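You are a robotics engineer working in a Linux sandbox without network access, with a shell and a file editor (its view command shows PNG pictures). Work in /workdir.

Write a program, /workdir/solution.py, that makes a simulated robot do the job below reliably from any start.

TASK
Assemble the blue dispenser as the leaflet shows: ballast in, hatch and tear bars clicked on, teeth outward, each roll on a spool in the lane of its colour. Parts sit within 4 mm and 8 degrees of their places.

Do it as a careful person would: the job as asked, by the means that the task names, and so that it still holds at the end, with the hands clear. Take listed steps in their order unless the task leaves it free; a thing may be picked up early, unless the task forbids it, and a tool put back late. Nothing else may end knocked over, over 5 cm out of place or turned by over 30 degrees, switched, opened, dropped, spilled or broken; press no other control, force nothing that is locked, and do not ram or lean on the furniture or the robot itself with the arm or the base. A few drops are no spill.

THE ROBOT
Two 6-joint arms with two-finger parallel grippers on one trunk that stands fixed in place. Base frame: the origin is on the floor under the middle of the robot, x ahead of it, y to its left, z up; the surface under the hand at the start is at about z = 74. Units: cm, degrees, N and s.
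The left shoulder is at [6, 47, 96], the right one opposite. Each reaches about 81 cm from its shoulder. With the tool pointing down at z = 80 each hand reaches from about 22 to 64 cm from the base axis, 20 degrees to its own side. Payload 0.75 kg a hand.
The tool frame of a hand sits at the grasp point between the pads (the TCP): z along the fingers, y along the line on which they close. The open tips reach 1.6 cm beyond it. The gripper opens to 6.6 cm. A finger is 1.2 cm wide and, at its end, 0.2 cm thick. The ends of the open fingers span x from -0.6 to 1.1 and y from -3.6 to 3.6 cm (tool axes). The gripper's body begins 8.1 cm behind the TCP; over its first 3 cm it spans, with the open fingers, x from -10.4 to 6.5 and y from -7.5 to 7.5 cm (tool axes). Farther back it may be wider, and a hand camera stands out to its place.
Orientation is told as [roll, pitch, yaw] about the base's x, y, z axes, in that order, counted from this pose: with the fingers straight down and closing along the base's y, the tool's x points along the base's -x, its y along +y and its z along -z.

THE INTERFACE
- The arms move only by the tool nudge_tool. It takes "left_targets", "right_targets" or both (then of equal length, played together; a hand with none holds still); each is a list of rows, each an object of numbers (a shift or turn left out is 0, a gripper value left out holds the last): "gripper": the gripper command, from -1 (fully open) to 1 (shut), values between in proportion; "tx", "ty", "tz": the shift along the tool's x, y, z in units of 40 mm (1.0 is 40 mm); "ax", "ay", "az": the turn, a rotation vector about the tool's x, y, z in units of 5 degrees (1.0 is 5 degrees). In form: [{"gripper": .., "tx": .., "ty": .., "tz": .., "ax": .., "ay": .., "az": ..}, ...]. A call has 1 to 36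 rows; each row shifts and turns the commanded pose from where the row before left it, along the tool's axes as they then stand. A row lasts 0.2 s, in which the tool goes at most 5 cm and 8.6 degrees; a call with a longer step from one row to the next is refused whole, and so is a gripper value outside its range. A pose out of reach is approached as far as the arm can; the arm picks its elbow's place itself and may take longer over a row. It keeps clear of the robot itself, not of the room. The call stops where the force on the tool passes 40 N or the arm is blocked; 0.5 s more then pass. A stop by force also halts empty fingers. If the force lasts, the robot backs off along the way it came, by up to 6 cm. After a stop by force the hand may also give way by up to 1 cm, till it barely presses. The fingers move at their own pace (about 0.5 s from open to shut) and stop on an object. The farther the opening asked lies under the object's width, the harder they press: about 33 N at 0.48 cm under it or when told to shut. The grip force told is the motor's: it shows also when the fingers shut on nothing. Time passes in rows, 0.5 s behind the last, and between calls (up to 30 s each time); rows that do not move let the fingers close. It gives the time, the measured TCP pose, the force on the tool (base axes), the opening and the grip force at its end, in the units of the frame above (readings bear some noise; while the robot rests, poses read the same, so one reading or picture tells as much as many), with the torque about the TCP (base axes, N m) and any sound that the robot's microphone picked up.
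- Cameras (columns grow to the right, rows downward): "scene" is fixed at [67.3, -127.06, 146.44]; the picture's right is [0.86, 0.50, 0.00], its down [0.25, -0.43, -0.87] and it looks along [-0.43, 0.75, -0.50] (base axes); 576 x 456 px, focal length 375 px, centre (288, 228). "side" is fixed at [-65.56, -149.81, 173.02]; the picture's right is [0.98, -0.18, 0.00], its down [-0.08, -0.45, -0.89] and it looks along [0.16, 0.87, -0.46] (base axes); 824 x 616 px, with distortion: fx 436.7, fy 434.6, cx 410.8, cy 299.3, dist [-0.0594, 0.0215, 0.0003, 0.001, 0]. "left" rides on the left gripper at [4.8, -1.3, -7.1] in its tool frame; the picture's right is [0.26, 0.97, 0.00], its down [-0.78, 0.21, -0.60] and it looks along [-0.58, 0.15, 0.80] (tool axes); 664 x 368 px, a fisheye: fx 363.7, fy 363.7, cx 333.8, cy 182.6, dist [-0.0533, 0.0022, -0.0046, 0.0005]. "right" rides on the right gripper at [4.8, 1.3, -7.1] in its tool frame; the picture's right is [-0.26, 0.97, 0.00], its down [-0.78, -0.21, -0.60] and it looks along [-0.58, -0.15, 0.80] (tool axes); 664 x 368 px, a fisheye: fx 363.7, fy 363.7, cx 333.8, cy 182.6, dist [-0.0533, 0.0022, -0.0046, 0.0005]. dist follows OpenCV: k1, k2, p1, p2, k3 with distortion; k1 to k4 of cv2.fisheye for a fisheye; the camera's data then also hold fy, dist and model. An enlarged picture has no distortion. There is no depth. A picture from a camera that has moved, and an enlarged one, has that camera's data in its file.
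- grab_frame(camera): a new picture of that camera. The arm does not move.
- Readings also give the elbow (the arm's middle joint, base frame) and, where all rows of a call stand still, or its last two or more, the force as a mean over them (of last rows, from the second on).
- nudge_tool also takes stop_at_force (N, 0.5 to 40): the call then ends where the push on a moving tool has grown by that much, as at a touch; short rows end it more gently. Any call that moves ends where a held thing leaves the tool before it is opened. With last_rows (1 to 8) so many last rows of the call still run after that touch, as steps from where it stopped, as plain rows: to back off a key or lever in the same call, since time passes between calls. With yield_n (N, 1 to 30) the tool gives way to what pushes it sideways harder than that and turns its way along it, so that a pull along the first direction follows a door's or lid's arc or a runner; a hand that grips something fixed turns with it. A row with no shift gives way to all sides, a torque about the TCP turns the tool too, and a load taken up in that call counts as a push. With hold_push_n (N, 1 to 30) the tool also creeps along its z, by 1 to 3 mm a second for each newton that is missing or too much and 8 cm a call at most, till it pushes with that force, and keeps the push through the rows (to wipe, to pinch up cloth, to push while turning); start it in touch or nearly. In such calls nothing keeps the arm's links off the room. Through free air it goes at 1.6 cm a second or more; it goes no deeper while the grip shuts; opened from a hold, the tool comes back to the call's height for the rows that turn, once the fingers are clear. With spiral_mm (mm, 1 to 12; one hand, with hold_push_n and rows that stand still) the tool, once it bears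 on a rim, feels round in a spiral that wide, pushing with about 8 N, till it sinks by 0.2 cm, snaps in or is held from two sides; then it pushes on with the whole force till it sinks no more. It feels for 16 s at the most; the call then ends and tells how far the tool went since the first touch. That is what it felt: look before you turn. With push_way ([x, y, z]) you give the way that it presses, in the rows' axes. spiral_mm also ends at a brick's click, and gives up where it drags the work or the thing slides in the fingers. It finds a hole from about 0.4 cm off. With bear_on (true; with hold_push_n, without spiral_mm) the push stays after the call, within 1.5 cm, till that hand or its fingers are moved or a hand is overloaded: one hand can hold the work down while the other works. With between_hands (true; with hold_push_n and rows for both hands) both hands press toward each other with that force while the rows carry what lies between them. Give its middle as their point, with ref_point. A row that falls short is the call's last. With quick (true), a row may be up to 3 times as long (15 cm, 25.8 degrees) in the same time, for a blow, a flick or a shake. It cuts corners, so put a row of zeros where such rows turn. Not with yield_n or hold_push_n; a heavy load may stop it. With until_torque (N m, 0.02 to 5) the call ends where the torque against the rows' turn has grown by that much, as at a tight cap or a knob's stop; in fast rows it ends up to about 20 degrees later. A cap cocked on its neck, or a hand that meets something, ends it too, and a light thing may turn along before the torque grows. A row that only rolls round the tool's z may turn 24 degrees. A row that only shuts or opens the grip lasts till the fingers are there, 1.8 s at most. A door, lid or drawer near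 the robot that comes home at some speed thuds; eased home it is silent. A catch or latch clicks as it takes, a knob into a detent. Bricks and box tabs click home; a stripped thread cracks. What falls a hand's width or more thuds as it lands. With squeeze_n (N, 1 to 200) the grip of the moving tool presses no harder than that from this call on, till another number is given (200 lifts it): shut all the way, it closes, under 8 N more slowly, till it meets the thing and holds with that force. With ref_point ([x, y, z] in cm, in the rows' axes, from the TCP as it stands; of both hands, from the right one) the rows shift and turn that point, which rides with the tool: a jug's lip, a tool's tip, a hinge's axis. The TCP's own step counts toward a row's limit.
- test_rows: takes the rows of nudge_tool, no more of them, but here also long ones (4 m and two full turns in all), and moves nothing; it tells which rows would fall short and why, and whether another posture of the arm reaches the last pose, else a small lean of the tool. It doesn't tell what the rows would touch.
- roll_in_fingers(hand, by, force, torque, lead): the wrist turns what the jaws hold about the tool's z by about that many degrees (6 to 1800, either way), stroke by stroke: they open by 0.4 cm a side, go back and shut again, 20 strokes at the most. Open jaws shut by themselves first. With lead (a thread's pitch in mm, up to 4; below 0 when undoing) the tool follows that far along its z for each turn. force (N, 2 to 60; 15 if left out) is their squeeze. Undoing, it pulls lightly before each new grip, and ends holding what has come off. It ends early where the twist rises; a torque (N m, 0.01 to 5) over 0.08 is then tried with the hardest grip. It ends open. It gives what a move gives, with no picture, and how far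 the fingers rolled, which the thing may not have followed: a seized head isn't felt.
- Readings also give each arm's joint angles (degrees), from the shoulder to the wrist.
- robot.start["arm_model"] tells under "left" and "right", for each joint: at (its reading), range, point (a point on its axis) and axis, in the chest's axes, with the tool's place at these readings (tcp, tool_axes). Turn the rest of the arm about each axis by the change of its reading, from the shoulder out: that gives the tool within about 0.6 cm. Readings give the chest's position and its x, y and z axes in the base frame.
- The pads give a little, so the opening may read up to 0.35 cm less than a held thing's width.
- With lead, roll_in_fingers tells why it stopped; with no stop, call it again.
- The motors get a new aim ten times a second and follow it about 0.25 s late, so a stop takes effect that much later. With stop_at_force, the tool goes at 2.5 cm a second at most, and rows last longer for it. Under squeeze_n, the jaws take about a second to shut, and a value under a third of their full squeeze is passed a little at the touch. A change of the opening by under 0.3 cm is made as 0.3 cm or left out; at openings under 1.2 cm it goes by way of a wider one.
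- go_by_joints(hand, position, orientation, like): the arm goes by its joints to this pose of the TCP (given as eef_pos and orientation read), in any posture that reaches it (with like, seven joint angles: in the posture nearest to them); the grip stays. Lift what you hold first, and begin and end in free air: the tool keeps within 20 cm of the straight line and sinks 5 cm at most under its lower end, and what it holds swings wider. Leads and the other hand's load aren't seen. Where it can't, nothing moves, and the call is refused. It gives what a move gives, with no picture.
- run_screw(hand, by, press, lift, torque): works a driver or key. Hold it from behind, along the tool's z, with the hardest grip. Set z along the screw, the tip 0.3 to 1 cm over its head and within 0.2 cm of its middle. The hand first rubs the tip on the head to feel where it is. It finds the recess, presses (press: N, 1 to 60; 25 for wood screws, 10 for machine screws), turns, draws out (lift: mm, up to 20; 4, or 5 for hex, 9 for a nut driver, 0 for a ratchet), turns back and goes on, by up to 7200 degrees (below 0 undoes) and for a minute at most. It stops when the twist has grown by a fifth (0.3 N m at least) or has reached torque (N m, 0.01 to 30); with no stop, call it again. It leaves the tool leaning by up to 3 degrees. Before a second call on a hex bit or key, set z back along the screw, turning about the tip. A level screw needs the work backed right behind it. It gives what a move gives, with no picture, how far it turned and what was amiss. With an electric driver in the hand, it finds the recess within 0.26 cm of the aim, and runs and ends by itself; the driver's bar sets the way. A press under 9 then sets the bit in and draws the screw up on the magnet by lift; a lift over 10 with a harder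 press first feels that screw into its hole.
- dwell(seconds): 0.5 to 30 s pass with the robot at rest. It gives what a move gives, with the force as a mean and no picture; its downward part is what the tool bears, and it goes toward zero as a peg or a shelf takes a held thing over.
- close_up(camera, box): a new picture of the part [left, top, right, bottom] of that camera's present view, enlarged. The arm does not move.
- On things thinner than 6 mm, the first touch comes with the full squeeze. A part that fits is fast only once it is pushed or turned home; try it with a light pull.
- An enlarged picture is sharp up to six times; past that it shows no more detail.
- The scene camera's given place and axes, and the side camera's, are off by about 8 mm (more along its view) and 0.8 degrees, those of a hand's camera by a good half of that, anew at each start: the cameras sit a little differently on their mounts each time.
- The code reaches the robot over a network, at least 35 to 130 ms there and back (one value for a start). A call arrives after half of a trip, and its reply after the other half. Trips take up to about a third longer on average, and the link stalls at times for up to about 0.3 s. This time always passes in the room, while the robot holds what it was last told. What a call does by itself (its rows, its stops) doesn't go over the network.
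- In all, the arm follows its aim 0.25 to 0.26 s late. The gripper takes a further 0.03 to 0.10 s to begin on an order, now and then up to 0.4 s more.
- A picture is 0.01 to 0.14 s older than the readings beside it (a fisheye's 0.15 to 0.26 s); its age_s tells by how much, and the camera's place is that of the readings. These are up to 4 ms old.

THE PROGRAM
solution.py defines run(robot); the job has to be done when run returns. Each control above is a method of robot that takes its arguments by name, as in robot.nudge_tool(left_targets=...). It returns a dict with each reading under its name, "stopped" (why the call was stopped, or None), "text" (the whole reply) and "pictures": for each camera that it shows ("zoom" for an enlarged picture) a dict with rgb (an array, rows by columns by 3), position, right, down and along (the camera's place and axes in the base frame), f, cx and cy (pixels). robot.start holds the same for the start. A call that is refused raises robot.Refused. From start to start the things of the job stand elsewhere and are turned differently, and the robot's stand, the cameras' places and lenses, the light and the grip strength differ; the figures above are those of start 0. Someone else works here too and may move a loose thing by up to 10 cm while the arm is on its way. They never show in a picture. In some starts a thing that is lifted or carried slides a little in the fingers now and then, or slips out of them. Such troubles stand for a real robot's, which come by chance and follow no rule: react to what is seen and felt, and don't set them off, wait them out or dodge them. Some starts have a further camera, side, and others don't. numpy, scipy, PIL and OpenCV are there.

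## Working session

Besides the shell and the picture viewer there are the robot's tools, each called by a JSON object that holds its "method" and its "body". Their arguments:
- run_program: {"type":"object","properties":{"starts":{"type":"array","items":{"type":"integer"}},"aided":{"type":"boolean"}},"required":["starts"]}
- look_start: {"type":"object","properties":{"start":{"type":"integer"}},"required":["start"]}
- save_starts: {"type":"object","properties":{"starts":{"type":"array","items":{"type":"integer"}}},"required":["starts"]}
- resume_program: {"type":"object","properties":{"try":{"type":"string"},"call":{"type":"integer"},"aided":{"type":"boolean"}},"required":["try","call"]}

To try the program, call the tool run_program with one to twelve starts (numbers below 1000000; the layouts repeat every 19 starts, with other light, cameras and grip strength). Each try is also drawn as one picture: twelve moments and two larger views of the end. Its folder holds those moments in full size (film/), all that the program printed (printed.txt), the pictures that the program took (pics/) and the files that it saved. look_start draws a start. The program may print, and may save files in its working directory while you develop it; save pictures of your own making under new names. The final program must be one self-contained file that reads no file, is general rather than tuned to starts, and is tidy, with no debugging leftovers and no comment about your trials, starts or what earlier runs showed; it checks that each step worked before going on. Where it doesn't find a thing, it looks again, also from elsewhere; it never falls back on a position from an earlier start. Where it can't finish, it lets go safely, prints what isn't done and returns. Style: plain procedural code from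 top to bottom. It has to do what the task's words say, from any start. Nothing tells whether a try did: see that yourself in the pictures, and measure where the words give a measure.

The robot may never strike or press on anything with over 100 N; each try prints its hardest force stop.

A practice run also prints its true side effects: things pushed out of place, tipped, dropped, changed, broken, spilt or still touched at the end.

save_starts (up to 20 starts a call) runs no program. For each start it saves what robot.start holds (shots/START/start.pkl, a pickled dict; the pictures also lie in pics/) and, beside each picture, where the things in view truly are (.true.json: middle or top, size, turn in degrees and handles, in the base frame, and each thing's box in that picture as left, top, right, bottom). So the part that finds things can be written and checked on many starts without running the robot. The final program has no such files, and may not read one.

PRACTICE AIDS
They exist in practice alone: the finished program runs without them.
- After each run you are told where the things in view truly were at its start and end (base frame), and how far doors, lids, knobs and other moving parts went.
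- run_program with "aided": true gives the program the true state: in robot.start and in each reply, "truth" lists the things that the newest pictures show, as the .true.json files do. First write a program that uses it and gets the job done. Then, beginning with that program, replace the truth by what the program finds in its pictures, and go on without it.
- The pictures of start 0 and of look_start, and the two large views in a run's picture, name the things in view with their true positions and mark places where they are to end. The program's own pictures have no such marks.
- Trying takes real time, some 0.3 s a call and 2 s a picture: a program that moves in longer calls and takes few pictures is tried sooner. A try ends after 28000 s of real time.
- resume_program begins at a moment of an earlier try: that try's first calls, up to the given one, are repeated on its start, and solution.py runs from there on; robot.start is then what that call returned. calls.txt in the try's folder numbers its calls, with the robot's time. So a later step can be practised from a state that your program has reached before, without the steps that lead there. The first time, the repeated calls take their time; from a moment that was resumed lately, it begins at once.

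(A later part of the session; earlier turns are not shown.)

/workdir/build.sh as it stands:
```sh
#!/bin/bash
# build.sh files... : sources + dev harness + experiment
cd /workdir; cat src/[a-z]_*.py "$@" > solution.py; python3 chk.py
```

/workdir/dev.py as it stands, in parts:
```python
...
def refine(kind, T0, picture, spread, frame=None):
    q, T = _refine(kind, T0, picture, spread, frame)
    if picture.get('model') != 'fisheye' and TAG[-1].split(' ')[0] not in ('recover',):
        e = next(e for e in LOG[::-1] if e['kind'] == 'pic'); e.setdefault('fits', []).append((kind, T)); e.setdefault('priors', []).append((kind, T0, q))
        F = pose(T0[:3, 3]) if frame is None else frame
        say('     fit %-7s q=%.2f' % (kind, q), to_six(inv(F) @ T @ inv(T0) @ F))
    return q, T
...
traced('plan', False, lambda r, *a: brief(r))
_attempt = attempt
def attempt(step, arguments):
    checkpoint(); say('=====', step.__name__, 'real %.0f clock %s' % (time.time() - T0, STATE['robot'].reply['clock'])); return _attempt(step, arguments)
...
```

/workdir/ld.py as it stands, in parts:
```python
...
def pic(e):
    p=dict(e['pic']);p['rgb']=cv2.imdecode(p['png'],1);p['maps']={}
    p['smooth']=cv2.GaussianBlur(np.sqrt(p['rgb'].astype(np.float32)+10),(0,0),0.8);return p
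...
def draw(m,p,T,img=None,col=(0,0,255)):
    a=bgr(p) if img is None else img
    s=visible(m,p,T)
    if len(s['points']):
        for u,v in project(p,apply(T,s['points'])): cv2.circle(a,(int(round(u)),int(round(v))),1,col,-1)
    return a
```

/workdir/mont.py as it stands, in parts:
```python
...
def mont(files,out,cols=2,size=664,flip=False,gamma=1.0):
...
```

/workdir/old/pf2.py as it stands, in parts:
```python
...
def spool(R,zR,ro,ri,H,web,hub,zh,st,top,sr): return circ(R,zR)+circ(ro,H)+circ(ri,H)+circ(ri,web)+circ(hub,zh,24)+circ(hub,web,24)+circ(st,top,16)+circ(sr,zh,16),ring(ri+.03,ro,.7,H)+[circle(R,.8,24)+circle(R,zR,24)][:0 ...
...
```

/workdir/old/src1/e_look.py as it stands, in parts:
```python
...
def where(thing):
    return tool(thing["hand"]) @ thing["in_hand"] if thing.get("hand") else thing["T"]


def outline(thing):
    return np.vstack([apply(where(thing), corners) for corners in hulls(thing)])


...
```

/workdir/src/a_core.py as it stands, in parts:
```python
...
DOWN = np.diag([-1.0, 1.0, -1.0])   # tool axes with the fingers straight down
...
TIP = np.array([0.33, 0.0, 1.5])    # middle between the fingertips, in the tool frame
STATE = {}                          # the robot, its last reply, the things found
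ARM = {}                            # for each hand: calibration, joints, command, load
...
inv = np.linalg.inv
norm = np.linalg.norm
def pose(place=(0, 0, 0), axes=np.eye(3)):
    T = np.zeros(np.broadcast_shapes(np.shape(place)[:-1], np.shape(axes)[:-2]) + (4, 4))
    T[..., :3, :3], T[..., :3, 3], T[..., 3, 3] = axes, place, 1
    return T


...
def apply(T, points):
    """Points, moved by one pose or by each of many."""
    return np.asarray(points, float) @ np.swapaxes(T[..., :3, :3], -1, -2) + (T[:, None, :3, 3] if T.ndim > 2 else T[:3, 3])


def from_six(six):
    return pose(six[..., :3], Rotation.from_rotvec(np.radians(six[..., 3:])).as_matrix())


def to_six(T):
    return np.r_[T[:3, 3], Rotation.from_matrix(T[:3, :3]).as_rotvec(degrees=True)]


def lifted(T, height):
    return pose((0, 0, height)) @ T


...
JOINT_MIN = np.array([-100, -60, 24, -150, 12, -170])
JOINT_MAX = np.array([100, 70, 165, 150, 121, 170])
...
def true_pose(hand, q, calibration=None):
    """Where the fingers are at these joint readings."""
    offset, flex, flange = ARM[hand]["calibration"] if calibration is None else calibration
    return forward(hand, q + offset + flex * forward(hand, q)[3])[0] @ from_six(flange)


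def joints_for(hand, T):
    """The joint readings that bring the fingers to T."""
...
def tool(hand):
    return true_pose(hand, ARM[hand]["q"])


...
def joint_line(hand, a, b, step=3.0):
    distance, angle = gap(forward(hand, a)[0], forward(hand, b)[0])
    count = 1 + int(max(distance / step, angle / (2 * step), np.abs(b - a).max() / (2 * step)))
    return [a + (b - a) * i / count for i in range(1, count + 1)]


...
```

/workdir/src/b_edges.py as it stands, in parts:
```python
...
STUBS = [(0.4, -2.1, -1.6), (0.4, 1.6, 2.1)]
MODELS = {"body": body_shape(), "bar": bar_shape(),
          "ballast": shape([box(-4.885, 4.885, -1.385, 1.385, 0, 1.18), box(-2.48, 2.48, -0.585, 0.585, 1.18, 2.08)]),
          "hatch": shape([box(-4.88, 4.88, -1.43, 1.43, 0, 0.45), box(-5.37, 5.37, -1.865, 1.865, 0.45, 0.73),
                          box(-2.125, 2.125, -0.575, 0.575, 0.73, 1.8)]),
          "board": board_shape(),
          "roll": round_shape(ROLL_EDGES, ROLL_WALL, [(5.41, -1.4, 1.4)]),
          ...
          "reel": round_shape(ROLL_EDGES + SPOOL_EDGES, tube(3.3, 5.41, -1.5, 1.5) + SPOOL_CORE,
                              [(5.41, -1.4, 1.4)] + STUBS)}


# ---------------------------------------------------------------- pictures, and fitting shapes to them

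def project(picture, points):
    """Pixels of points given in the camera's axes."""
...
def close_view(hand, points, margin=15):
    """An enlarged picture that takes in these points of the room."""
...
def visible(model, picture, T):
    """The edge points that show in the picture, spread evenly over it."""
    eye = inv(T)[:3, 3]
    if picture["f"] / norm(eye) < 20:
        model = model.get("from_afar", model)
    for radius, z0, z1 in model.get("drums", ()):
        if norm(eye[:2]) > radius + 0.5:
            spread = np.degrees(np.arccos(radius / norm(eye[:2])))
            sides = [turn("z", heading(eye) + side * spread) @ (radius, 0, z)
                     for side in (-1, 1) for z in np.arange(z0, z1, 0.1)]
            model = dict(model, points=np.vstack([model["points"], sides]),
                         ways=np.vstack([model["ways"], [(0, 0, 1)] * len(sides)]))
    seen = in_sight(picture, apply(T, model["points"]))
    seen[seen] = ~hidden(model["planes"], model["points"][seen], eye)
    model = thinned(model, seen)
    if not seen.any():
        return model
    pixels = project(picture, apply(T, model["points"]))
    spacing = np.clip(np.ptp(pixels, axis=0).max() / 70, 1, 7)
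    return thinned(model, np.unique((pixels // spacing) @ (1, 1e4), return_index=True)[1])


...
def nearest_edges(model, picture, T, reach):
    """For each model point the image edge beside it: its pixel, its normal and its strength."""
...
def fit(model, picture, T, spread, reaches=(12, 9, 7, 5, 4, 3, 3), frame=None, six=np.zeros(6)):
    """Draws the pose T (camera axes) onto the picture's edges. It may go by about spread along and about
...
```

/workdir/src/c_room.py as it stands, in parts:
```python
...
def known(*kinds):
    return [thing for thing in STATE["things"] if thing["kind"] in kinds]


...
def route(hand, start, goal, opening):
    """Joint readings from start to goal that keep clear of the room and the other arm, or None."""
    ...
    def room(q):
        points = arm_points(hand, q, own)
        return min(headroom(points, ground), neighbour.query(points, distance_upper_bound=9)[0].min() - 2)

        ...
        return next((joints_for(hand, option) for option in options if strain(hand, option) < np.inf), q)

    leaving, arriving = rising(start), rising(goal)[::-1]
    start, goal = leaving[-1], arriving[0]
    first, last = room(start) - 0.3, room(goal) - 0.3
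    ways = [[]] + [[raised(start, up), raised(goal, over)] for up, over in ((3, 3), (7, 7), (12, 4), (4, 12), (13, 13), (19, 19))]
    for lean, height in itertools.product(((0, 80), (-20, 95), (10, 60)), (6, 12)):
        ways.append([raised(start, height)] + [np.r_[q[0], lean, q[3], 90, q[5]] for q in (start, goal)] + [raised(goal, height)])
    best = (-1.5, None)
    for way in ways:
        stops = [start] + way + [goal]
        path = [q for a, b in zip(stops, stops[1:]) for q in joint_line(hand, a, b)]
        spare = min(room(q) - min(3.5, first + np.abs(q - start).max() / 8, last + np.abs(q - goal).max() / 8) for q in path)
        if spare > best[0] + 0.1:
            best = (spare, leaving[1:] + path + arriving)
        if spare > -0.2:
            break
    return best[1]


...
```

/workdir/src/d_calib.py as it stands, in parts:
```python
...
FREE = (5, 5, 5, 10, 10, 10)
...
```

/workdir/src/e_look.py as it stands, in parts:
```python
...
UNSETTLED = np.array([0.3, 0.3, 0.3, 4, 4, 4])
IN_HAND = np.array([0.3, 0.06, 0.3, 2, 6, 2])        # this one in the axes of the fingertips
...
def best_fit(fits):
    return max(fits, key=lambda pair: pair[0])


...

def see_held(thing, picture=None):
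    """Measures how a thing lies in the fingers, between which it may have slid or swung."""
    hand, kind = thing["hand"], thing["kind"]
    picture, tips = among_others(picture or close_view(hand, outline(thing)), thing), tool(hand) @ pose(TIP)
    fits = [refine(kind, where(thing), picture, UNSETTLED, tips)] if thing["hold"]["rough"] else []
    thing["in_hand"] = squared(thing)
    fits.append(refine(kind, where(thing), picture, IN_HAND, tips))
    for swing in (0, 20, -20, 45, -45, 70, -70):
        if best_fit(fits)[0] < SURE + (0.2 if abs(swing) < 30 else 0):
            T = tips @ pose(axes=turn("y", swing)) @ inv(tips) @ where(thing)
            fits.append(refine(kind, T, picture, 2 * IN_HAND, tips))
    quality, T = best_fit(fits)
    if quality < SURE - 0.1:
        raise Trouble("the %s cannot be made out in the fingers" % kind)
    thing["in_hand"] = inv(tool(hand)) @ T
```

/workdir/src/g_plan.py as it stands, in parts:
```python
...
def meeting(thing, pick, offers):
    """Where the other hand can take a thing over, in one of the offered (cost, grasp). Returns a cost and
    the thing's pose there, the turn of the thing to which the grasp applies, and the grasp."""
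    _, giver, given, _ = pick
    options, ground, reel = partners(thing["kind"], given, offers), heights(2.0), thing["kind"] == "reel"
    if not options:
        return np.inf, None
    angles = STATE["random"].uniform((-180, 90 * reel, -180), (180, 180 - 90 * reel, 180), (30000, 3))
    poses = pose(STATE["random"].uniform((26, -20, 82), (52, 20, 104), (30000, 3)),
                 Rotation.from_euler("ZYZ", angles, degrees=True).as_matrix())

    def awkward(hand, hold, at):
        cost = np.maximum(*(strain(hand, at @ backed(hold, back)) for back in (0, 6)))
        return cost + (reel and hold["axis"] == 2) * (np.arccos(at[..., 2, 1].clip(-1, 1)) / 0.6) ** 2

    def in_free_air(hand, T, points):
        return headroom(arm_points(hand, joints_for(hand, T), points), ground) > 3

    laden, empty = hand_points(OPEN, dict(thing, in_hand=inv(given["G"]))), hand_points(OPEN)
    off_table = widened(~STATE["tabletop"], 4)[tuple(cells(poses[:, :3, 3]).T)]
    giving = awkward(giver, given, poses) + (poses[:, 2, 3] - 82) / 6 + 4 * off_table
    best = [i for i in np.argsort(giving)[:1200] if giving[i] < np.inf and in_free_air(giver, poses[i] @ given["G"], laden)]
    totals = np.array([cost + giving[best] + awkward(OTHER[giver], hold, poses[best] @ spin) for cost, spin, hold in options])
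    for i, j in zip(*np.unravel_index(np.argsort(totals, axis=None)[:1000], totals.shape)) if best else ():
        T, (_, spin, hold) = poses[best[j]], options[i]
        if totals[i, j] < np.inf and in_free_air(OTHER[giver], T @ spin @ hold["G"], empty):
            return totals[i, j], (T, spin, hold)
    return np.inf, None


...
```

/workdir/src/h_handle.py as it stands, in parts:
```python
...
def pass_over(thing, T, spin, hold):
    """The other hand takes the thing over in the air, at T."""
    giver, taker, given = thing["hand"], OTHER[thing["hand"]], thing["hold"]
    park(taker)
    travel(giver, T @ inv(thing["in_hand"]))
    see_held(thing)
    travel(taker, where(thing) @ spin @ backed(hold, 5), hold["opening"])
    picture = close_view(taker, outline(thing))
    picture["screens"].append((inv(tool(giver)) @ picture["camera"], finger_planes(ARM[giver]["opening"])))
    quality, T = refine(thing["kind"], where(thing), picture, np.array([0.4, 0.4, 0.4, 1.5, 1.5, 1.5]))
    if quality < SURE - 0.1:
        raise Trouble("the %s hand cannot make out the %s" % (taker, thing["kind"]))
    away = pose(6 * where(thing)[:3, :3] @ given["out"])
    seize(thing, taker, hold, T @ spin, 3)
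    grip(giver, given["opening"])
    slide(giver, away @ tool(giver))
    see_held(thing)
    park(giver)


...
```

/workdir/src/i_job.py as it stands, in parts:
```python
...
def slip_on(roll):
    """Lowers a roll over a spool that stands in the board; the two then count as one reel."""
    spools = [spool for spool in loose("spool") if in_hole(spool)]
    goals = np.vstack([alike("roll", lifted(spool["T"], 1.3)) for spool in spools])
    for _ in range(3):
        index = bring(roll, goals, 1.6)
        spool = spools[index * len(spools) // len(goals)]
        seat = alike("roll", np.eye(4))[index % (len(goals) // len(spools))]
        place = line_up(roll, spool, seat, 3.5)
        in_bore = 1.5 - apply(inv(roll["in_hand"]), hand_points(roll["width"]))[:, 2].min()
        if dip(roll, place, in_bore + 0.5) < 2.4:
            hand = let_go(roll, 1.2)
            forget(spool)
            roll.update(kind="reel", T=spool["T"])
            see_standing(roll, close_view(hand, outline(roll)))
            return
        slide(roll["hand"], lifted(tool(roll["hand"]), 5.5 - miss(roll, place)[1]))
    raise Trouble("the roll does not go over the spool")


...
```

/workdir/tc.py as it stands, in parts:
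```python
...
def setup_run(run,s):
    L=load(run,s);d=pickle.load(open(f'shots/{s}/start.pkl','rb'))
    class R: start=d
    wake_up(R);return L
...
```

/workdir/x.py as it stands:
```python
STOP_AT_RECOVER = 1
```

```bash
cd /workdir && ls runs runs/* | head -60; cat tr.sh; cat th.py; cat lg.py; cat t9.py; cat mkcp.py; cat pv.py
```

```text
runs:
002_start1
003_start0
004_start0
005_start0
006_start18
007_start9
008_start11
008_start16
008_start8
008_start9
009_start9
010_start9
011_start9
012_start9
013_start9
014_start9
015_start9
016_start9
017_start9
018_start0
018_start5
019_start0
019_start1
019_start2
019_start3
019_start4
019_start5
019_start6
019_start7
019_start8
019_start9
020_start0
020_start3
021_start13
021_start6
022_start13
022_start6
023_start13

runs/002_start1:
pics

runs/003_start0:
calls.txt
film.png
pics
printed.txt
solution.py

runs/004_start0:
calls.txt
film.png
printed.txt
solution.py

runs/005_start0:
calls.txt
film.png
printed.txt
#!/bin/bash
# tr.sh RUN START FROM TO
f=$(ls -d runs/$(printf %03d $1)_start$2)/trace.txt
grep -v ">>  stops so far" $f | sed 's/ | stops so far.*//; s/ (1 calls)//; s/ (0 calls)//; s/  */ /g' | awk -v a=${3:-0} -v b=${4:-99999} '$1>=a && $1<=b' | cut -c1-170
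exec(open('ts.py').read().split("if __name__")[0])
KN=(('body', 'body'), ('weight', 'ballast'), ('hatch', 'hatch'), ('tear', 'bar'), ('board', 'board'), ('roll', 'roll'), ('axle', 'spool'))
def truths(s):
    o=[]
    for t in lay.truth(s%19):
        k=[b for a,b in KN if a in t['name'] and 'bundle' not in t['name']]
        if k: o.append((k[0],np.array(t['centre']),t['yaw'],t['name']))
    return o
exec(open('/workdir/ld.py').read())
run,s,a,b=map(int,sys.argv[1:5]);L=load(run,s)
arm,state,n=pickle.load(open(sorted(glob.glob(rundir(run,s)+'/cp_*.pkl'))[0],'rb'));ARM.update(arm)
for e in L:
    if e['kind']=='nudge_tool' and a<=e['n']<=b:
        h='left' if 'left_targets' in e['kw'] else 'right';r=e['r'];T=true_pose(h,e['arm'][h]['q'])
        print(e['n'],h[0],len(e['kw'][h+'_targets']),e['kw'].get('hold_push_n',''),'tip',apply(T,TIP),'z',T[:3,2],'F',r[h+'_contact_force'],'o',r[h+'_opening'],'g',r[h+'_grasp_force'],'lag',(e['arm'][h]['command']-e['arm'][h]['q']).round(1))
exec(open('th.py').read())
setup_run(23,13,230);h='right';T=pose((29,-42,98),DOWN)
src=open('src/c_room.py').read();a=src.index('def route');b=src.index('def travel')
exec(src[a:b].replace("        spare = min","        print(len(way),np.array([room(q) for q in path]).round(1)[:12],np.array([room(q) for q in path]).round(1)[-3:])\n        spare = min").replace("    ways = [[]]","    print(len(leaving),len(arriving),first,last,start,goal)\n    ways = [[]]"))
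t0=time.time();route(h,ARM[h]['q'],joints_for(h,T),3.4);print(time.time()-t0)
print(tool('left'),tool('right'))
import sys,glob,zlib,base64
f=glob.glob(f'runs/{int(sys.argv[1]):03d}_start{sys.argv[3] if len(sys.argv)>3 else "*"}/cp_{int(sys.argv[2]):04d}.pkl')[0]
open('cp.py','w').write('\nCP = %r\n'%base64.b64encode(zlib.compress(open(f,'rb').read())))
exec(open('/workdir/ld.py').read())
import argparse
p=argparse.ArgumentParser();p.add_argument('run');p.add_argument('-t',default='');p.add_argument('-n',default='');p.add_argument('-S',default=None);p.add_argument('-c',type=int,default=4);p.add_argument('-s',type=int,default=400);p.add_argument('-o',default='v/a.png');p.add_argument('-g',type=float,default=.75)
a=p.parse_args();L=load(a.run,a.S);ims=[]
def want(n):
    if not a.n: return True
    for w in a.n.split(','):
        lo,hi=(w.split('-')*2)[:2]
        if int(lo)<=n<=int(hi): return True
for e in L:
    if e['kind']=='pic' and any(t in str(e['tag']) for t in a.t.split(',')) and want(e['n']):
        P=pic(e);im=bgr(P,a.g)
        for kind,T in {k:T for (k,T),_ in sorted(zip(e.get('fits',[]),e.get('priors',[])),key=lambda x:x[1][2])}.items(): draw(MODELS[kind],P,inv(P['camera'])@T,im)
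        cv2.putText(im,'%d %s %s'%(e['n'],P['hand'][0],e['tag']),(4,24),0,.8,(0,255,255),2);ims.append(im)
mont(ims,a.o,a.c,a.s);print(len(ims))
```

View /workdir/start0/pics/000_scene.png

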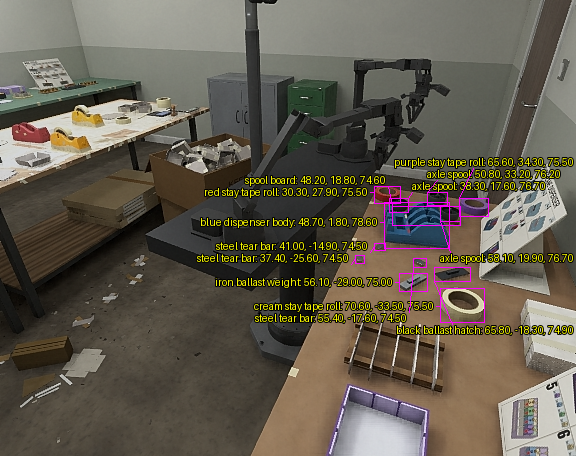

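```bash
cd /workdir && ./tr.sh 23 13 | head -70; cat ld.py; sed -n 1,40p ts.py; python3 lg.py 23 13 206 232
```

```text
 206 CHECKPOINT
 206 ===== fit_roll real 575 clock 411.4
 206 slip_on roll
 206 plan (9.23 (2.18 right w1.5/t44 11) place 8)
 206 take roll (2.18 right w1.5/t44 11)
 208 fit roll q=0.98 [ 0.05 -0.06 0.09 0.12 -0.05 0. ]
 210 settle 0.08
 213 seize 1.48 (5 calls)
 215 fit roll q=0.66 [-0.11 -0.11 -0.08 0.12 1.38 2.39]
 215 plan (14.13 (0 right w1.5/t43 None) pass ([ 32.6 -18.3 92.2] [0. 0. 0.] w1.5/t14))
 215 pass_over roll [ 32.6 -18.3 92.2] [0. 0. 0.] w1.5/t14
 217 fit roll q=0.63 [ 0.01 -0.11 0.01 0.47 -0.65 2.23]
 217 fit roll q=0.65 [ 0.01 -0.12 -0. 0.33 -0.3 2.37]
 217 fit roll q=0.66 [ 0.01 -0.12 -0.01 0.75 -20.22 2.31]
 219 fit roll q=0.68 [ 0.6 -0.75 -0.22 0.66 -1.83 2.67]
 224 settle 0.07 (4 calls)
 227 seize 1.56 (8 calls)
 230 fit roll q=0.76 [-0.18 -0.1 -0.65 1.96 6.32 1.42]
 230 !! pass_over there is no free way for the right arm
 230 !! slip_on there is no free way for the right arm
 230 CHECKPOINT
 230 recover
 231 take_survey .
 231 !! take_survey there is no free way for the right arm
 231 !! recover there is no free way for the right arm
 231 CHECKPOINT
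 231 Traceback (most recent call last):
 231 END real 668 cpu 7 {'nudge_tool': array([19. , 79.47]), 'close_up': array([6. , 8.14])}
import glob,pickle,sys
for f in sorted(glob.glob('/workdir/src/[a-z]_*.py')): exec(open(f).read())
np.set_printoptions(precision=2,suppress=True,linewidth=220)
from mont import mont
def rundir(n,s=None): return sorted(glob.glob(f'/workdir/runs/{int(n):03d}_start{"*" if s is None else s}'))[0]
def load(n,s=None): return pickle.load(open(rundir(n,s)+'/log.pkl','rb'))
def pic(e):
    p=dict(e['pic']);p['rgb']=cv2.imdecode(p['png'],1);p['maps']={}
    p['smooth']=cv2.GaussianBlur(np.sqrt(p['rgb'].astype(np.float32)+10),(0,0),0.8);return p
def bgr(p,g=0.8): return np.ascontiguousarray((255*(p['rgb'][...,::-1]/255.)**g).astype(np.uint8))
def draw(m,p,T,img=None,col=(0,0,255)):
    a=bgr(p) if img is None else img
    s=visible(m,p,T)
    if len(s['points']):
        for u,v in project(p,apply(T,s['points'])): cv2.circle(a,(int(round(u)),int(round(v))),1,col,-1)
    return a
exec(open('ld.py').read())
import time,lay
def setup_run(run,s,cp=None):
    L=load(run,s)
    f=sorted(glob.glob(rundir(run,s)+'/cp_*.pkl'))[0] if cp is None else rundir(run,s)+'/cp_%04d.pkl'%cp
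    arm,state,n=pickle.load(open(f,'rb'));ARM.update(arm);STATE.clear();STATE.update(state)
    return L
def ortho(P,z=TABLE,tr=lambda p:p['rgb']):
    st=np.array([np.where(s[...,None],r,np.nan) for r,s in (on_plan(p,tr(p).astype(np.float32),z) for p in P)])
    return np.nan_to_num(np.nanmedian(st,0)),(~np.isnan(st[...,0])).sum(0)
def viewgrid(a): return np.ascontiguousarray(a[20:200,20:310][::-1,::-1])
if __name__=='__main__':
  ims=[]
  for s in range(10):
    L=setup_run(19,s);P=[pic(e) for e in L if e['kind']=='pic' and e['tag']=='survey']
    o,n=ortho(P);ims.append(viewgrid(o[...,::-1]).astype(np.uint8))
    if s<2: ims.append(viewgrid(cv2.applyColorMap((n*40).clip(0,255).astype(np.uint8),cv2.COLORMAP_JET)))
  mont(ims,'v/a.png',3,620)
207 r 35  tip [ 49.31 -34.04  79.45] z [-0.24  0.64 -0.73] F [-11.2, -0.5, 3.4] o 3.35 g 0.0 lag [-0.2 -1.4 -0.4  0.4  0.6 -0. ]
209 r 3  tip [ 49.48 -33.95  78.49] z [-0.24  0.65 -0.72] F [-9.9, 0.1, 4.6] o 3.35 g 0.1 lag [-0.3  0.7 -0.8  0.2 -0.3 -0.2]
210 r 6  tip [ 49.18 -34.14  78.19] z [-0.26  0.65 -0.72] F [-13.9, 0.7, 5.2] o 3.35 g 0.1 lag [-0.3  0.3 -0.3  0.6 -0.9 -0.5]
211 r 3  tip [ 49.23 -34.11  77.01] z [-0.25  0.65 -0.72] F [4.9, 0.1, 3.4] o 3.35 g 0.0 lag [-0.3  0.5  0.2  0.5 -0.6 -0.3]
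212 r 2  tip [ 49.09 -34.09  76.32] z [-0.25  0.65 -0.72] F [-14.0, 0.7, 5.6] o 3.35 g 0.3 lag [-0.3  0.7 -1.   0.4 -0.5 -0.2]
213 r 5  tip [ 49.25 -34.03  76.42] z [-0.25  0.65 -0.72] F [-14.3, 0.4, 6.0] o 1.48 g 30.1 lag [-0.3  0.7 -0.9  0.1 -0.5 -0.3]
214 r 5  tip [ 49.1  -34.39  80.15] z [-0.26  0.65 -0.72] F [16.2, 0.1, -9.5] o 1.48 g 30.0 lag [-0.1 -2.2  0.3  0.1 -0.4 -0.2]
216 r 30  tip [ 35.46 -16.72  89.15] z [-0.5   0.87 -0.  ] F [8.8, 1.4, -10.0] o 1.48 g 30.1 lag [ 0.  -1.3 -0.3  0.5  0.2 -0.5]
218 l 21  tip [ 27.22 -13.1   92.78] z [ 0.05 -0.63 -0.77] F [-6.7, 16.0, 0.2] o 3.39 g 0.1 lag [-0.3 -0.9 -0.7  1.5 -1.2 -1. ]
220 l 5  tip [ 28.24 -15.96  93.13] z [ 0.14 -0.64 -0.76] F [-6.7, 20.3, -1.9] o 3.39 g 0.0 lag [-0.1  0.4  0.1 -0.4  0.  -0.1]
221 l 6  tip [ 28.3  -16.01  93.47] z [ 0.13 -0.64 -0.76] F [-6.8, 20.5, -2.5] o 3.39 g 0.1 lag [-0.2  0.2  0.7 -0.5 -0.6  0.3]
222 l 6  tip [ 28.04 -15.88  93.29] z [ 0.13 -0.64 -0.75] F [-6.3, 16.4, -1.4] o 3.39 g 0.0 lag [-0.1  0.6 -0.2 -0.1  0.   0.1]
223 l 6  tip [ 28.04 -15.91  93.3 ] z [ 0.13 -0.64 -0.76] F [-7.2, 19.8, -2.7] o 3.39 g 0.0 lag [-0.   0.7 -0.4 -0.4  0.1  0.1]
224 l 6  tip [ 28.16 -15.93  93.3 ] z [ 0.13 -0.64 -0.75] F [-7.5, 19.7, -2.1] o 3.39 g 0.0 lag [-0.   0.8 -0.6 -0.4  0.4  0.2]
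225 l 4  tip [ 28.6  -18.07  91.98] z [ 0.13 -0.64 -0.76] F [-7.8, 23.1, -2.1] o 3.39 g 0.1 lag [-0.2  0.2  0.6  0.  -0.4 -0. ]
226 l 2  tip [ 28.55 -18.65  91.79] z [ 0.14 -0.65 -0.75] F [-2.3, 8.5, 1.1] o 3.39 g 0.1 lag [-0.1 -0.1  1.2 -0.3 -1.   0.2]
227 l 5  tip [ 28.52 -18.68  91.62] z [ 0.13 -0.65 -0.75] F [-1.3, 5.2, 0.4] o 1.56 g 30.1 lag [-0.1 -0.3  1.4 -0.3 -1.1  2.1]
228 r 5  tip [ 35.5  -16.57  89.5 ] z [-0.5   0.87  0.  ] F [9.7, 3.4, -7.0] o 3.39 g 0.0 lag [ 0.  -0.9  0.6 -0.2  0.1  0.1]
229 r 8  tip [ 35.66 -21.61  85.59] z [-0.51  0.86  0.  ] F [0.0, 0.9, 3.4] o 3.39 g 0.0 lag [-0.3  0.8  0.9 -0.1  0.1 -0.5]
```

```bash
cd /workdir && python3 pv.py 23 -S 13 -n 215,217,219,230 -c 2 -s 560
```

```text
4
```

View /workdir/v/a.png

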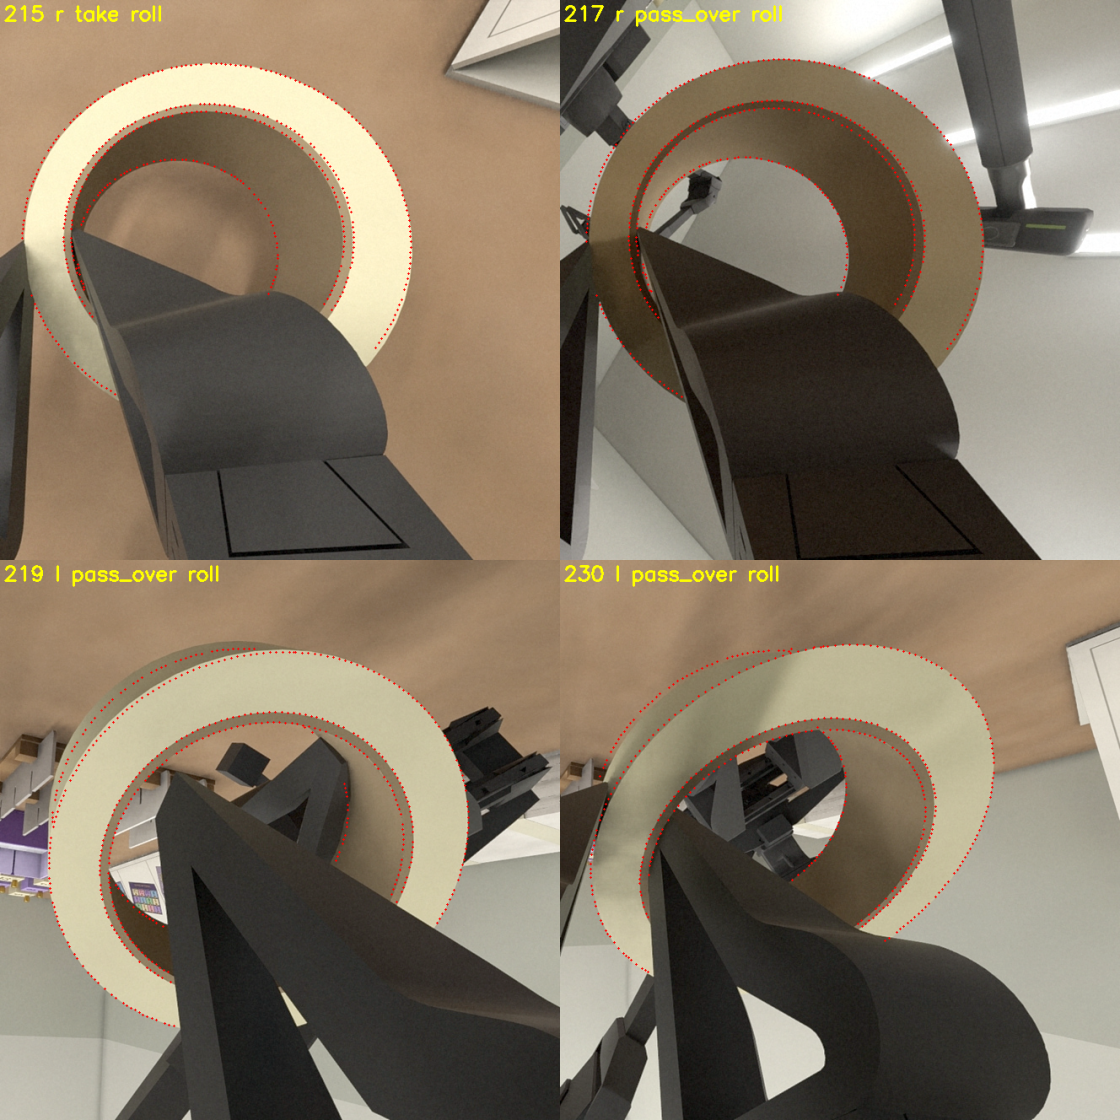

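```bash
cd /workdir && python3 - <<'E'
import re
def sub(f,a,b):
    s=open(f).read(); assert s.count(a)==1,(f,a,s.count(a)); open(f,'w').write(s.replace(a,b))
sub('src/c_room.py','''    best = (-1.5, None)
    for way in ways:
        stops = [start] + way + [goal]
        path = [q for a, b in zip(stops, stops[1:]) for q in joint_line(hand, a, b)]
        spare = min(room(q) - min(3.5, first + np.abs(q - start).max() / 8, last + np.abs(q - goal).max() / 8) for q in path)
        if spare > best[0] + 0.1:
            best = (spare, leaving[1:] + path + arriving)
        if spare > -0.2:
            break
    return best[1]
''','''    for aside in STATE["random"].normal(size=(150, 2, 6)) * np.linspace(6, 24, 150)[:, None, None]:
        ways.append(list((aside + (start, goal)).clip(JOINT_MIN + 8, JOINT_MAX - 8)))
    best = (-1.5, None)
    for way in ways:
        stops = [start] + way + [goal]
        path = [q for a, b in zip(stops, stops[1:]) for q in joint_line(hand, a, b)]
        spares = (room(q) - min(3.5, first + np.abs(q - start).max() / 8, last + np.abs(q - goal).max() / 8) for q in path)
        spares = list(itertools.takewhile(lambda spare: spare > best[0] + 0.3, spares))
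        if len(spares) == len(path):
            best = (min(spares), leaving[1:] + path + arriving)
        if best[0] > -0.4:
            break
    return best[1]
''')
sub('src/g_plan.py','''(poses[:, 2, 3] - 82) / 6 + 4 * off_table''','''(poses[:, 2, 3] - 82) / 6 + (poses[:, 1, 3] / 12) ** 2 + 4 * off_table''')
sub('src/i_job.py','lifted(spool["T"], 1.3)','lifted(spool["T"], 2.2)')
E
cat > sub.py <<'E'
def sub(f,a,b):
    f='/workdir/'+f; s=open(f).read(); assert s.count(a)==1,(f,a,s.count(a)); open(f,'w').write(s.replace(a,b))
E
cat > t9.py <<'E'
exec(open('th.py').read())
L=setup_run(23,13,230);h='right';T=pose((29,-42,98),DOWN)
t0=time.time();p=route(h,ARM[h]['q'],joints_for(h,T),3.4);print(time.time()-t0,len(p));print(np.array([true_pose(h,q)[:3,3] for q in p[::3]]))
e=[e for e in L if e['kind']=='pic' and e['n']==219][0];P=pic(e);T0=e['priors'][0][1]
for sp in ((.4,1.5),(.5,3),(.6,4),(.8,6)):
  for k in range(3):
    q,T=refine('roll',T0,P,np.repeat(sp,3));print(sp,round(q,2),T[:3,3]-T0[:3,3],T[:3,2])
e=[e for e in L if e['kind']=='pic' and e['n']==217][0];P=pic(e);T0=e['priors'][0][1];F=e['tool']@pose(TIP)
for sp in (IN_HAND,2*IN_HAND,UNSETTLED):
    q,T=refine('roll',T0,P,sp,F);print(sp,round(q,2),to_six(inv(F) @ T @ inv(T0) @ F))
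E
python3 t9.py
```

```text
0.04239845275878906 30
[[ 38.02 -24.26  85.89]
 [ 42.15 -29.45  85.77]
 [ 39.07 -28.69  87.79]
 [ 36.04 -28.8   89.27]
 [ 33.3  -29.7   90.33]
 [ 31.05 -31.29  91.14]
 [ 29.42 -33.4   91.89]
 [ 28.42 -35.87  92.76]
 [ 28.   -38.53  93.91]
 [ 28.53 -41.15  96.4 ]]
(0.4, 1.5) 0.68 [ 0.6  -0.75 -0.22] [ 0.1  -0.81 -0.58]
(0.4, 1.5) 0.68 [ 0.6  -0.75 -0.22] [ 0.1  -0.81 -0.58]
(0.4, 1.5) 0.68 [ 0.6  -0.75 -0.22] [ 0.1  -0.81 -0.58]
(0.5, 3) 0.68 [ 0.6  -0.75 -0.22] [ 0.1  -0.81 -0.58]
(0.5, 3) 0.68 [ 0.6  -0.75 -0.22] [ 0.1  -0.81 -0.58]
(0.5, 3) 0.67 [ 0.6  -0.75 -0.22] [ 0.1  -0.81 -0.58]
(0.6, 4) 0.68 [ 0.6  -0.75 -0.22] [ 0.1  -0.81 -0.58]
(0.6, 4) 0.48 [ 0.49 -0.6  -0.23] [ 0.1  -0.78 -0.61]
(0.6, 4) 0.68 [ 0.6  -0.75 -0.22] [ 0.11 -0.81 -0.58]
(0.8, 6) 0.67 [ 0.6  -0.75 -0.22] [ 0.11 -0.81 -0.58]
(0.8, 6) 0.67 [ 0.6  -0.75 -0.22] [ 0.11 -0.81 -0.58]
(0.8, 6) 0.57 [ 0.59 -0.75 -0.24] [ 0.12 -0.82 -0.56]
[0.3  0.06 0.3  2.   6.   2.  ] 0.63 [ 0.01 -0.11  0.01  0.49 -0.68  2.23]
[ 0.6   0.12  0.6   4.   12.    4.  ] 0.64 [ 0.01 -0.12 -0.    0.37 -0.37  2.35]
[0.3 0.3 0.3 4.  4.  4. ] 0.67 [-0.02 -0.13 -0.05  0.77 -0.22  1.98]
```

```bash
cd /workdir && python3 pv.py 23 -S 13 -n 219 -c 1 -s 1000; python3 - <<'E'
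exec(open('th.py').read())
L=setup_run(23,13,230)
for e in L:
    if e['kind']=='pic': P=pic(e);print(e['n'],P['rgb'].shape,P['f'],P['cx'],P['cy'],P.get('age_s'),P.get('model'))
E
```

```text
1
208 (664, 664, 3) 492.6 49.4 397.6 0.154 None
215 (664, 664, 3) 344.0 62.9 327.9 0.154 None
217 (664, 664, 3) 351.1 69.3 328.0 0.165 None
219 (664, 664, 3) 648.7 67.5 336.3 0.181 None
230 (664, 664, 3) 368.9 69.6 336.2 0.173 None
231 (664, 664, 3) 354.0 67.6 330.7 0.168 None
```

View /workdir/v/a.png

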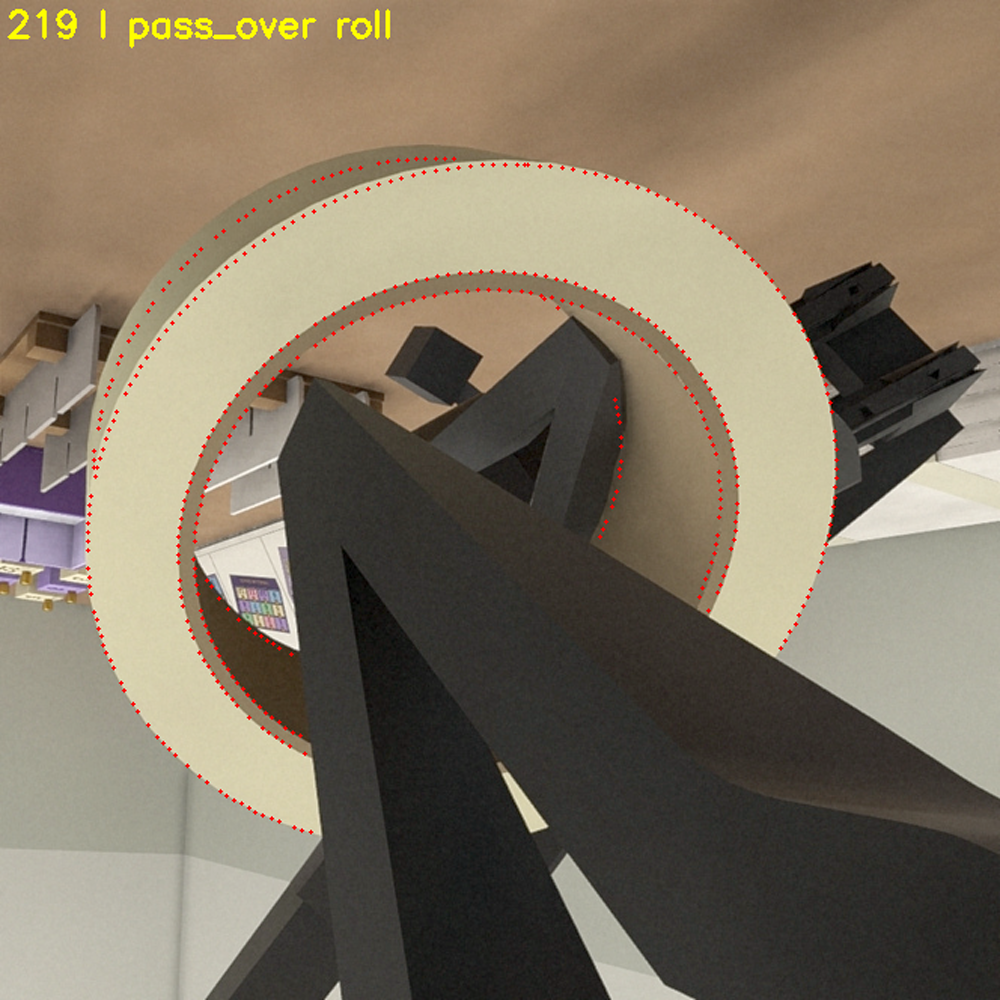

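```bash
cd /workdir && cat > t9.py <<'E'
exec(open('th.py').read())
L=setup_run(23,13,230)
e=[e for e in L if e['kind']=='pic' and e['n']==219][0];P=pic(e);T0=e['priors'][0][1]
q,T=refine('roll',T0,P,np.repeat((.5,3),3));eye=P['camera'][:3,3]
c=apply(T,(0,0,1.5*np.sign(apply(inv(T),eye)[2])));v=(c-eye)/norm(c-eye);n=T[:3,2];print(np.degrees(np.arccos(abs(n@v))))
for k in range(4):
    q2,T2=refine('roll',T,P,np.repeat((.1,5),3),pose(c));print(round(q2,2),T2[:3,3]-T0[:3,3],T2[:3,2],T0[:3,2])
M=pose(c,2*np.outer(v,v)-np.eye(3))@pose(-c)@T
q2,T2=fit(MODELS['roll'],P,inv(P['camera'])@M,FREE,(12, 9, 7, 5, 4, 3, 4));T2=P['camera']@T2;print(round(q2,2),T2[:3,3]-T0[:3,3],T2[:3,2])
for k in range(4):
    q2,T2=refine('roll',T0,P,np.repeat((.6,5),3),pose(c));print(round(q2,2),T2[:3,3]-T0[:3,3],T2[:3,2],T0[:3,2])
E
python3 t9.py
```

```text
29.674580347058704
0.67 [ 0.6  -0.75 -0.23] [ 0.11 -0.81 -0.58] [ 0.05 -0.82 -0.57]
0.67 [ 0.6  -0.75 -0.22] [ 0.11 -0.81 -0.58] [ 0.05 -0.82 -0.57]
0.67 [ 0.6  -0.75 -0.22] [ 0.11 -0.81 -0.58] [ 0.05 -0.82 -0.57]
0.67 [ 0.6  -0.75 -0.23] [ 0.11 -0.81 -0.58] [ 0.05 -0.82 -0.57]
0.18 [ 1.5  -0.64  0.94] [ 0.7  -0.69  0.18]
0.68 [ 0.6  -0.75 -0.23] [ 0.11 -0.81 -0.58] [ 0.05 -0.82 -0.57]
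0.68 [ 0.6  -0.75 -0.22] [ 0.1  -0.81 -0.58] [ 0.05 -0.82 -0.57]
0.43 [ 0.41 -0.43 -0.21] [ 0.08 -0.78 -0.63] [ 0.05 -0.82 -0.57]
0.42 [ 0.41 -0.42 -0.21] [ 0.08 -0.77 -0.63] [ 0.05 -0.82 -0.57]
```

```bash
cd /workdir && cat > t9.py <<'E'
exec(open('th.py').read())
L=setup_run(23,13,230)
e=[e for e in L if e['kind']=='pic' and e['n']==219][0];P=pic(e);T0=e['priors'][0][1]
e2=[e for e in L if e['kind']=='pic' and e['n']==230][0];ih=inv(e2['tool'])@e2['fits'][0][1]
n=[e for e in L if e['n']==226][0];T1=true_pose('left',n['arm']['left']['q'])@ih
print(T1[:3,3]-T0[:3,3],T1[:3,2])
ims=[draw(MODELS['roll'],P,inv(P['camera'])@T1)]
rs=[]
for k in range(60):
    S=T1@from_six(np.random.normal(size=6)*(.3,.3,.3,4,4,0))
    q2,T2=fit(MODELS['roll'],P,inv(P['camera'])@S,FREE,(16,12, 9, 7, 5, 4, 3, 4));rs.append((q2,P['camera']@T2))
rs.sort(key=lambda r:-r[0])
for q2,T2 in rs[:60:6]: print(round(q2,2),T2[:3,3]-T0[:3,3],T2[:3,2])
ims.append(draw(MODELS['roll'],P,inv(P['camera'])@rs[0][1]));mont(ims,'v/a.png',2,640)
E
python3 t9.py
```

```text
[ 0.44 -0.59  0.47] [-0.08  0.74  0.67]
0.3 [ 0.42 -0.39 -0.19] [-0.08  0.71  0.7 ]
0.27 [ 0.82 -1.19  0.05] [-0.09  0.72  0.68]
0.24 [ 0.78 -0.42  0.3 ] [-0.16  0.67  0.72]
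0.23 [ 0.77 -0.38  0.2 ] [-0.16  0.81  0.56]
0.2 [ 0.7  -0.65  0.41] [-0.06  0.64  0.76]
0.18 [ 0.3  -0.5   0.45] [-0.    0.72  0.7 ]
0.17 [ 0.56 -0.32  0.77] [-0.04  0.78  0.63]
0.16 [ 0.61 -0.78  0.75] [-0.02  0.79  0.61]
0.14 [-0.27 -0.2   0.65] [-0.05  0.68  0.73]
0.13 [ 0.47 -0.14  1.12] [-0.03  0.81  0.58]
```

View /workdir/v/a.png

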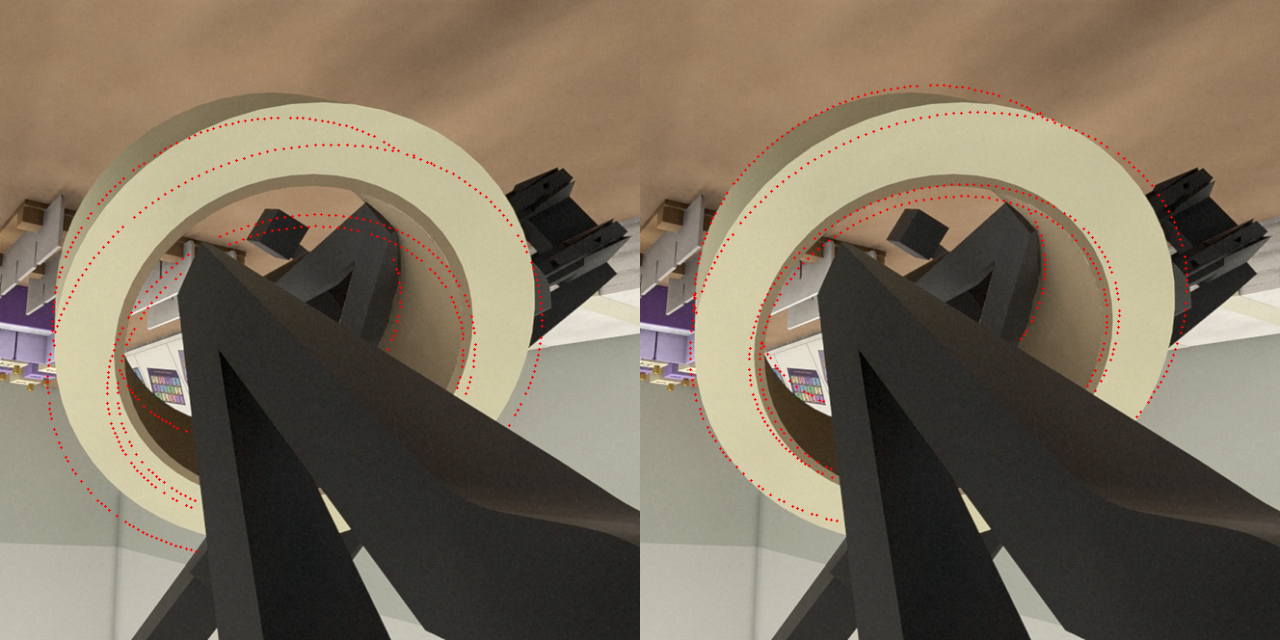

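```bash
cd /workdir && cat > t9.py <<'E'
exec(open('th.py').read())
L=setup_run(23,13,230)
def affine(n):
    e=[e for e in L if e['kind']=='pic' and e['n']==n][0];P=pic(e);T=inv(P['camera'])@e['fits'][0][1];m=MODELS['roll']
    def M(x):
        A=np.eye(4);A[:2,:2]+=0.01*np.array([[x[5],x[6]],[x[6],-x[5]]]);A[2,2]+=0.01*x[7];A[:2,2]=0.01*x[8:10]
        return T@from_six(np.r_[x[:5],0])@A
    def pts(s,x):
        p=s['points'].copy();o=norm(p[:,:2],axis=1)>5;p[o,:2]=p[o,:2]*(1+.01*x[12])+x[10:12]*0.1;return p
    x=np.zeros(13);s=visible(m,P,T)
    for reach in (12,12,9,9,7,5,4,4):
        f,nn,st=nearest_edges(dict(s,points=pts(s,x)),P,M(x),reach)
        r=lambda x:np.r_[((f-project(P,apply(M(x),pts(s,x))))*nn).sum(1)*st**.5,x[5:]*0.3]
        x=least_squares(r,x,loss='cauchy',f_scale=reach/3).x
    print(n,x,np.mean(st*(abs(r(x)[:len(st)])<1.6)).round(2),'tip',apply(inv(e['fits'][0][1])@(e['other'] if n==219 else e['tool']),TIP))
for n in (208,215,217,219,230): affine(n)
E
python3 t9.py
```

```text
208 [ 0.01  0.    0.05  0.56  0.99 -0.03 -0.34 -1.57 -1.01  0.31  0.19 -0.1   0.09] 0.99 tip [0.39 4.52 3.87]
215 [-0.04  0.03  0.05 -1.06  2.41  1.83 -0.84  0.7  -0.91  1.42  0.27 -0.26  0.07] 0.96 tip [0.55 4.51 0.86]
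217 [-0.04  0.04  0.05 -1.46  2.5   2.1  -0.93  1.16 -2.06  1.51  0.43 -0.19 -0.1 ] 0.96 tip [0.54 4.51 0.86]
219 [ 0.12  0.01 -0.16  0.63  2.01  1.48 -0.5   2.55  1.85  1.48  0.22  0.08  0.  ] 0.96 tip [1.12 4.24 0.25]
230 [-0.07 -0.05 -0.14 -1.96  1.08  1.7  -1.26  2.84 -1.16 -0.83  0.32  0.12 -0.05] 0.92 tip [ 0.23  4.5  -0.3 ]
```

```bash
cd /workdir && python3 - <<'E'
from sub import sub
sub('src/b_edges.py','''                              [(5.41, -1.4, 1.4)] + STUBS)}
''','''                              [(5.41, -1.4, 1.4)] + STUBS)}
SQUASH = pose((0, 4.6, 0.8), np.diag([1.005, 0.965, 1.005])) @ pose((0, -4.6, -0.8))     # of a roll that is held by its wall
MODELS.update({"pinched " + kind: dict(MODELS[kind], squashed=True) for kind in ("roll", "reel")})
''')
sub('src/b_edges.py','''    if not seen.any():
        return model
''','''    if not seen.any():
        return model
    if model.get("squashed"):
        tape = norm(model["points"][:, :2], axis=1) > 3.8
        model["points"][tape] = apply(SQUASH, model["points"][tape])
''')
sub('src/e_look.py','''def see_held(thing, picture=None):
    """Measures how a thing lies in the fingers, between which it may have slid or swung."""
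    hand, kind = thing["hand"], thing["kind"]
''','''def held_shape(thing):
    return "pinched " * (thing["kind"] in ("roll", "reel") and thing["hold"]["axis"] == 1) + thing["kind"]


def see_held(thing, picture=None):
    """Measures how a thing lies in the fingers, between which it may have slid or swung."""
    hand, kind = thing["hand"], held_shape(thing)
''')
sub('src/h_handle.py','''refine(thing["kind"], where(thing), picture, np.array([0.4, 0.4, 0.4, 1.5, 1.5, 1.5]))''','''best_fit(refine(held_shape(thing), where(thing), picture, np.repeat((size, 4 * size), 3)) for size in (0.4, 0.7))''')
sub('dev.py','''_attempt = attempt
''','''_grip = grip
def grip(hand, opening, **k):
    kind = TAG[-1].split(' ')[-1]
    if opening or kind not in ('roll', 'reel') or not globals().get('SQUASH_PICS'): return _grip(hand, opening, **k)
    t = min(known(kind), key=lambda t: norm(where(t)[:3, 3] - tool(hand)[:3, 3])); TAG.append('squash ' + TAG[-1])
    close_view(hand, outline(t)); r = _grip(hand, opening, **k); close_view(hand, outline(t)); TAG.pop()
    return r
_attempt = attempt
''')
E
printf 'STOP_AT_RECOVER = 3\nSQUASH_PICS = True\n' > x.py; ./build.sh dev.py x.py
```

```text
unused: ['STOP_AT_RECOVER', 'SQUASH_PICS']
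```

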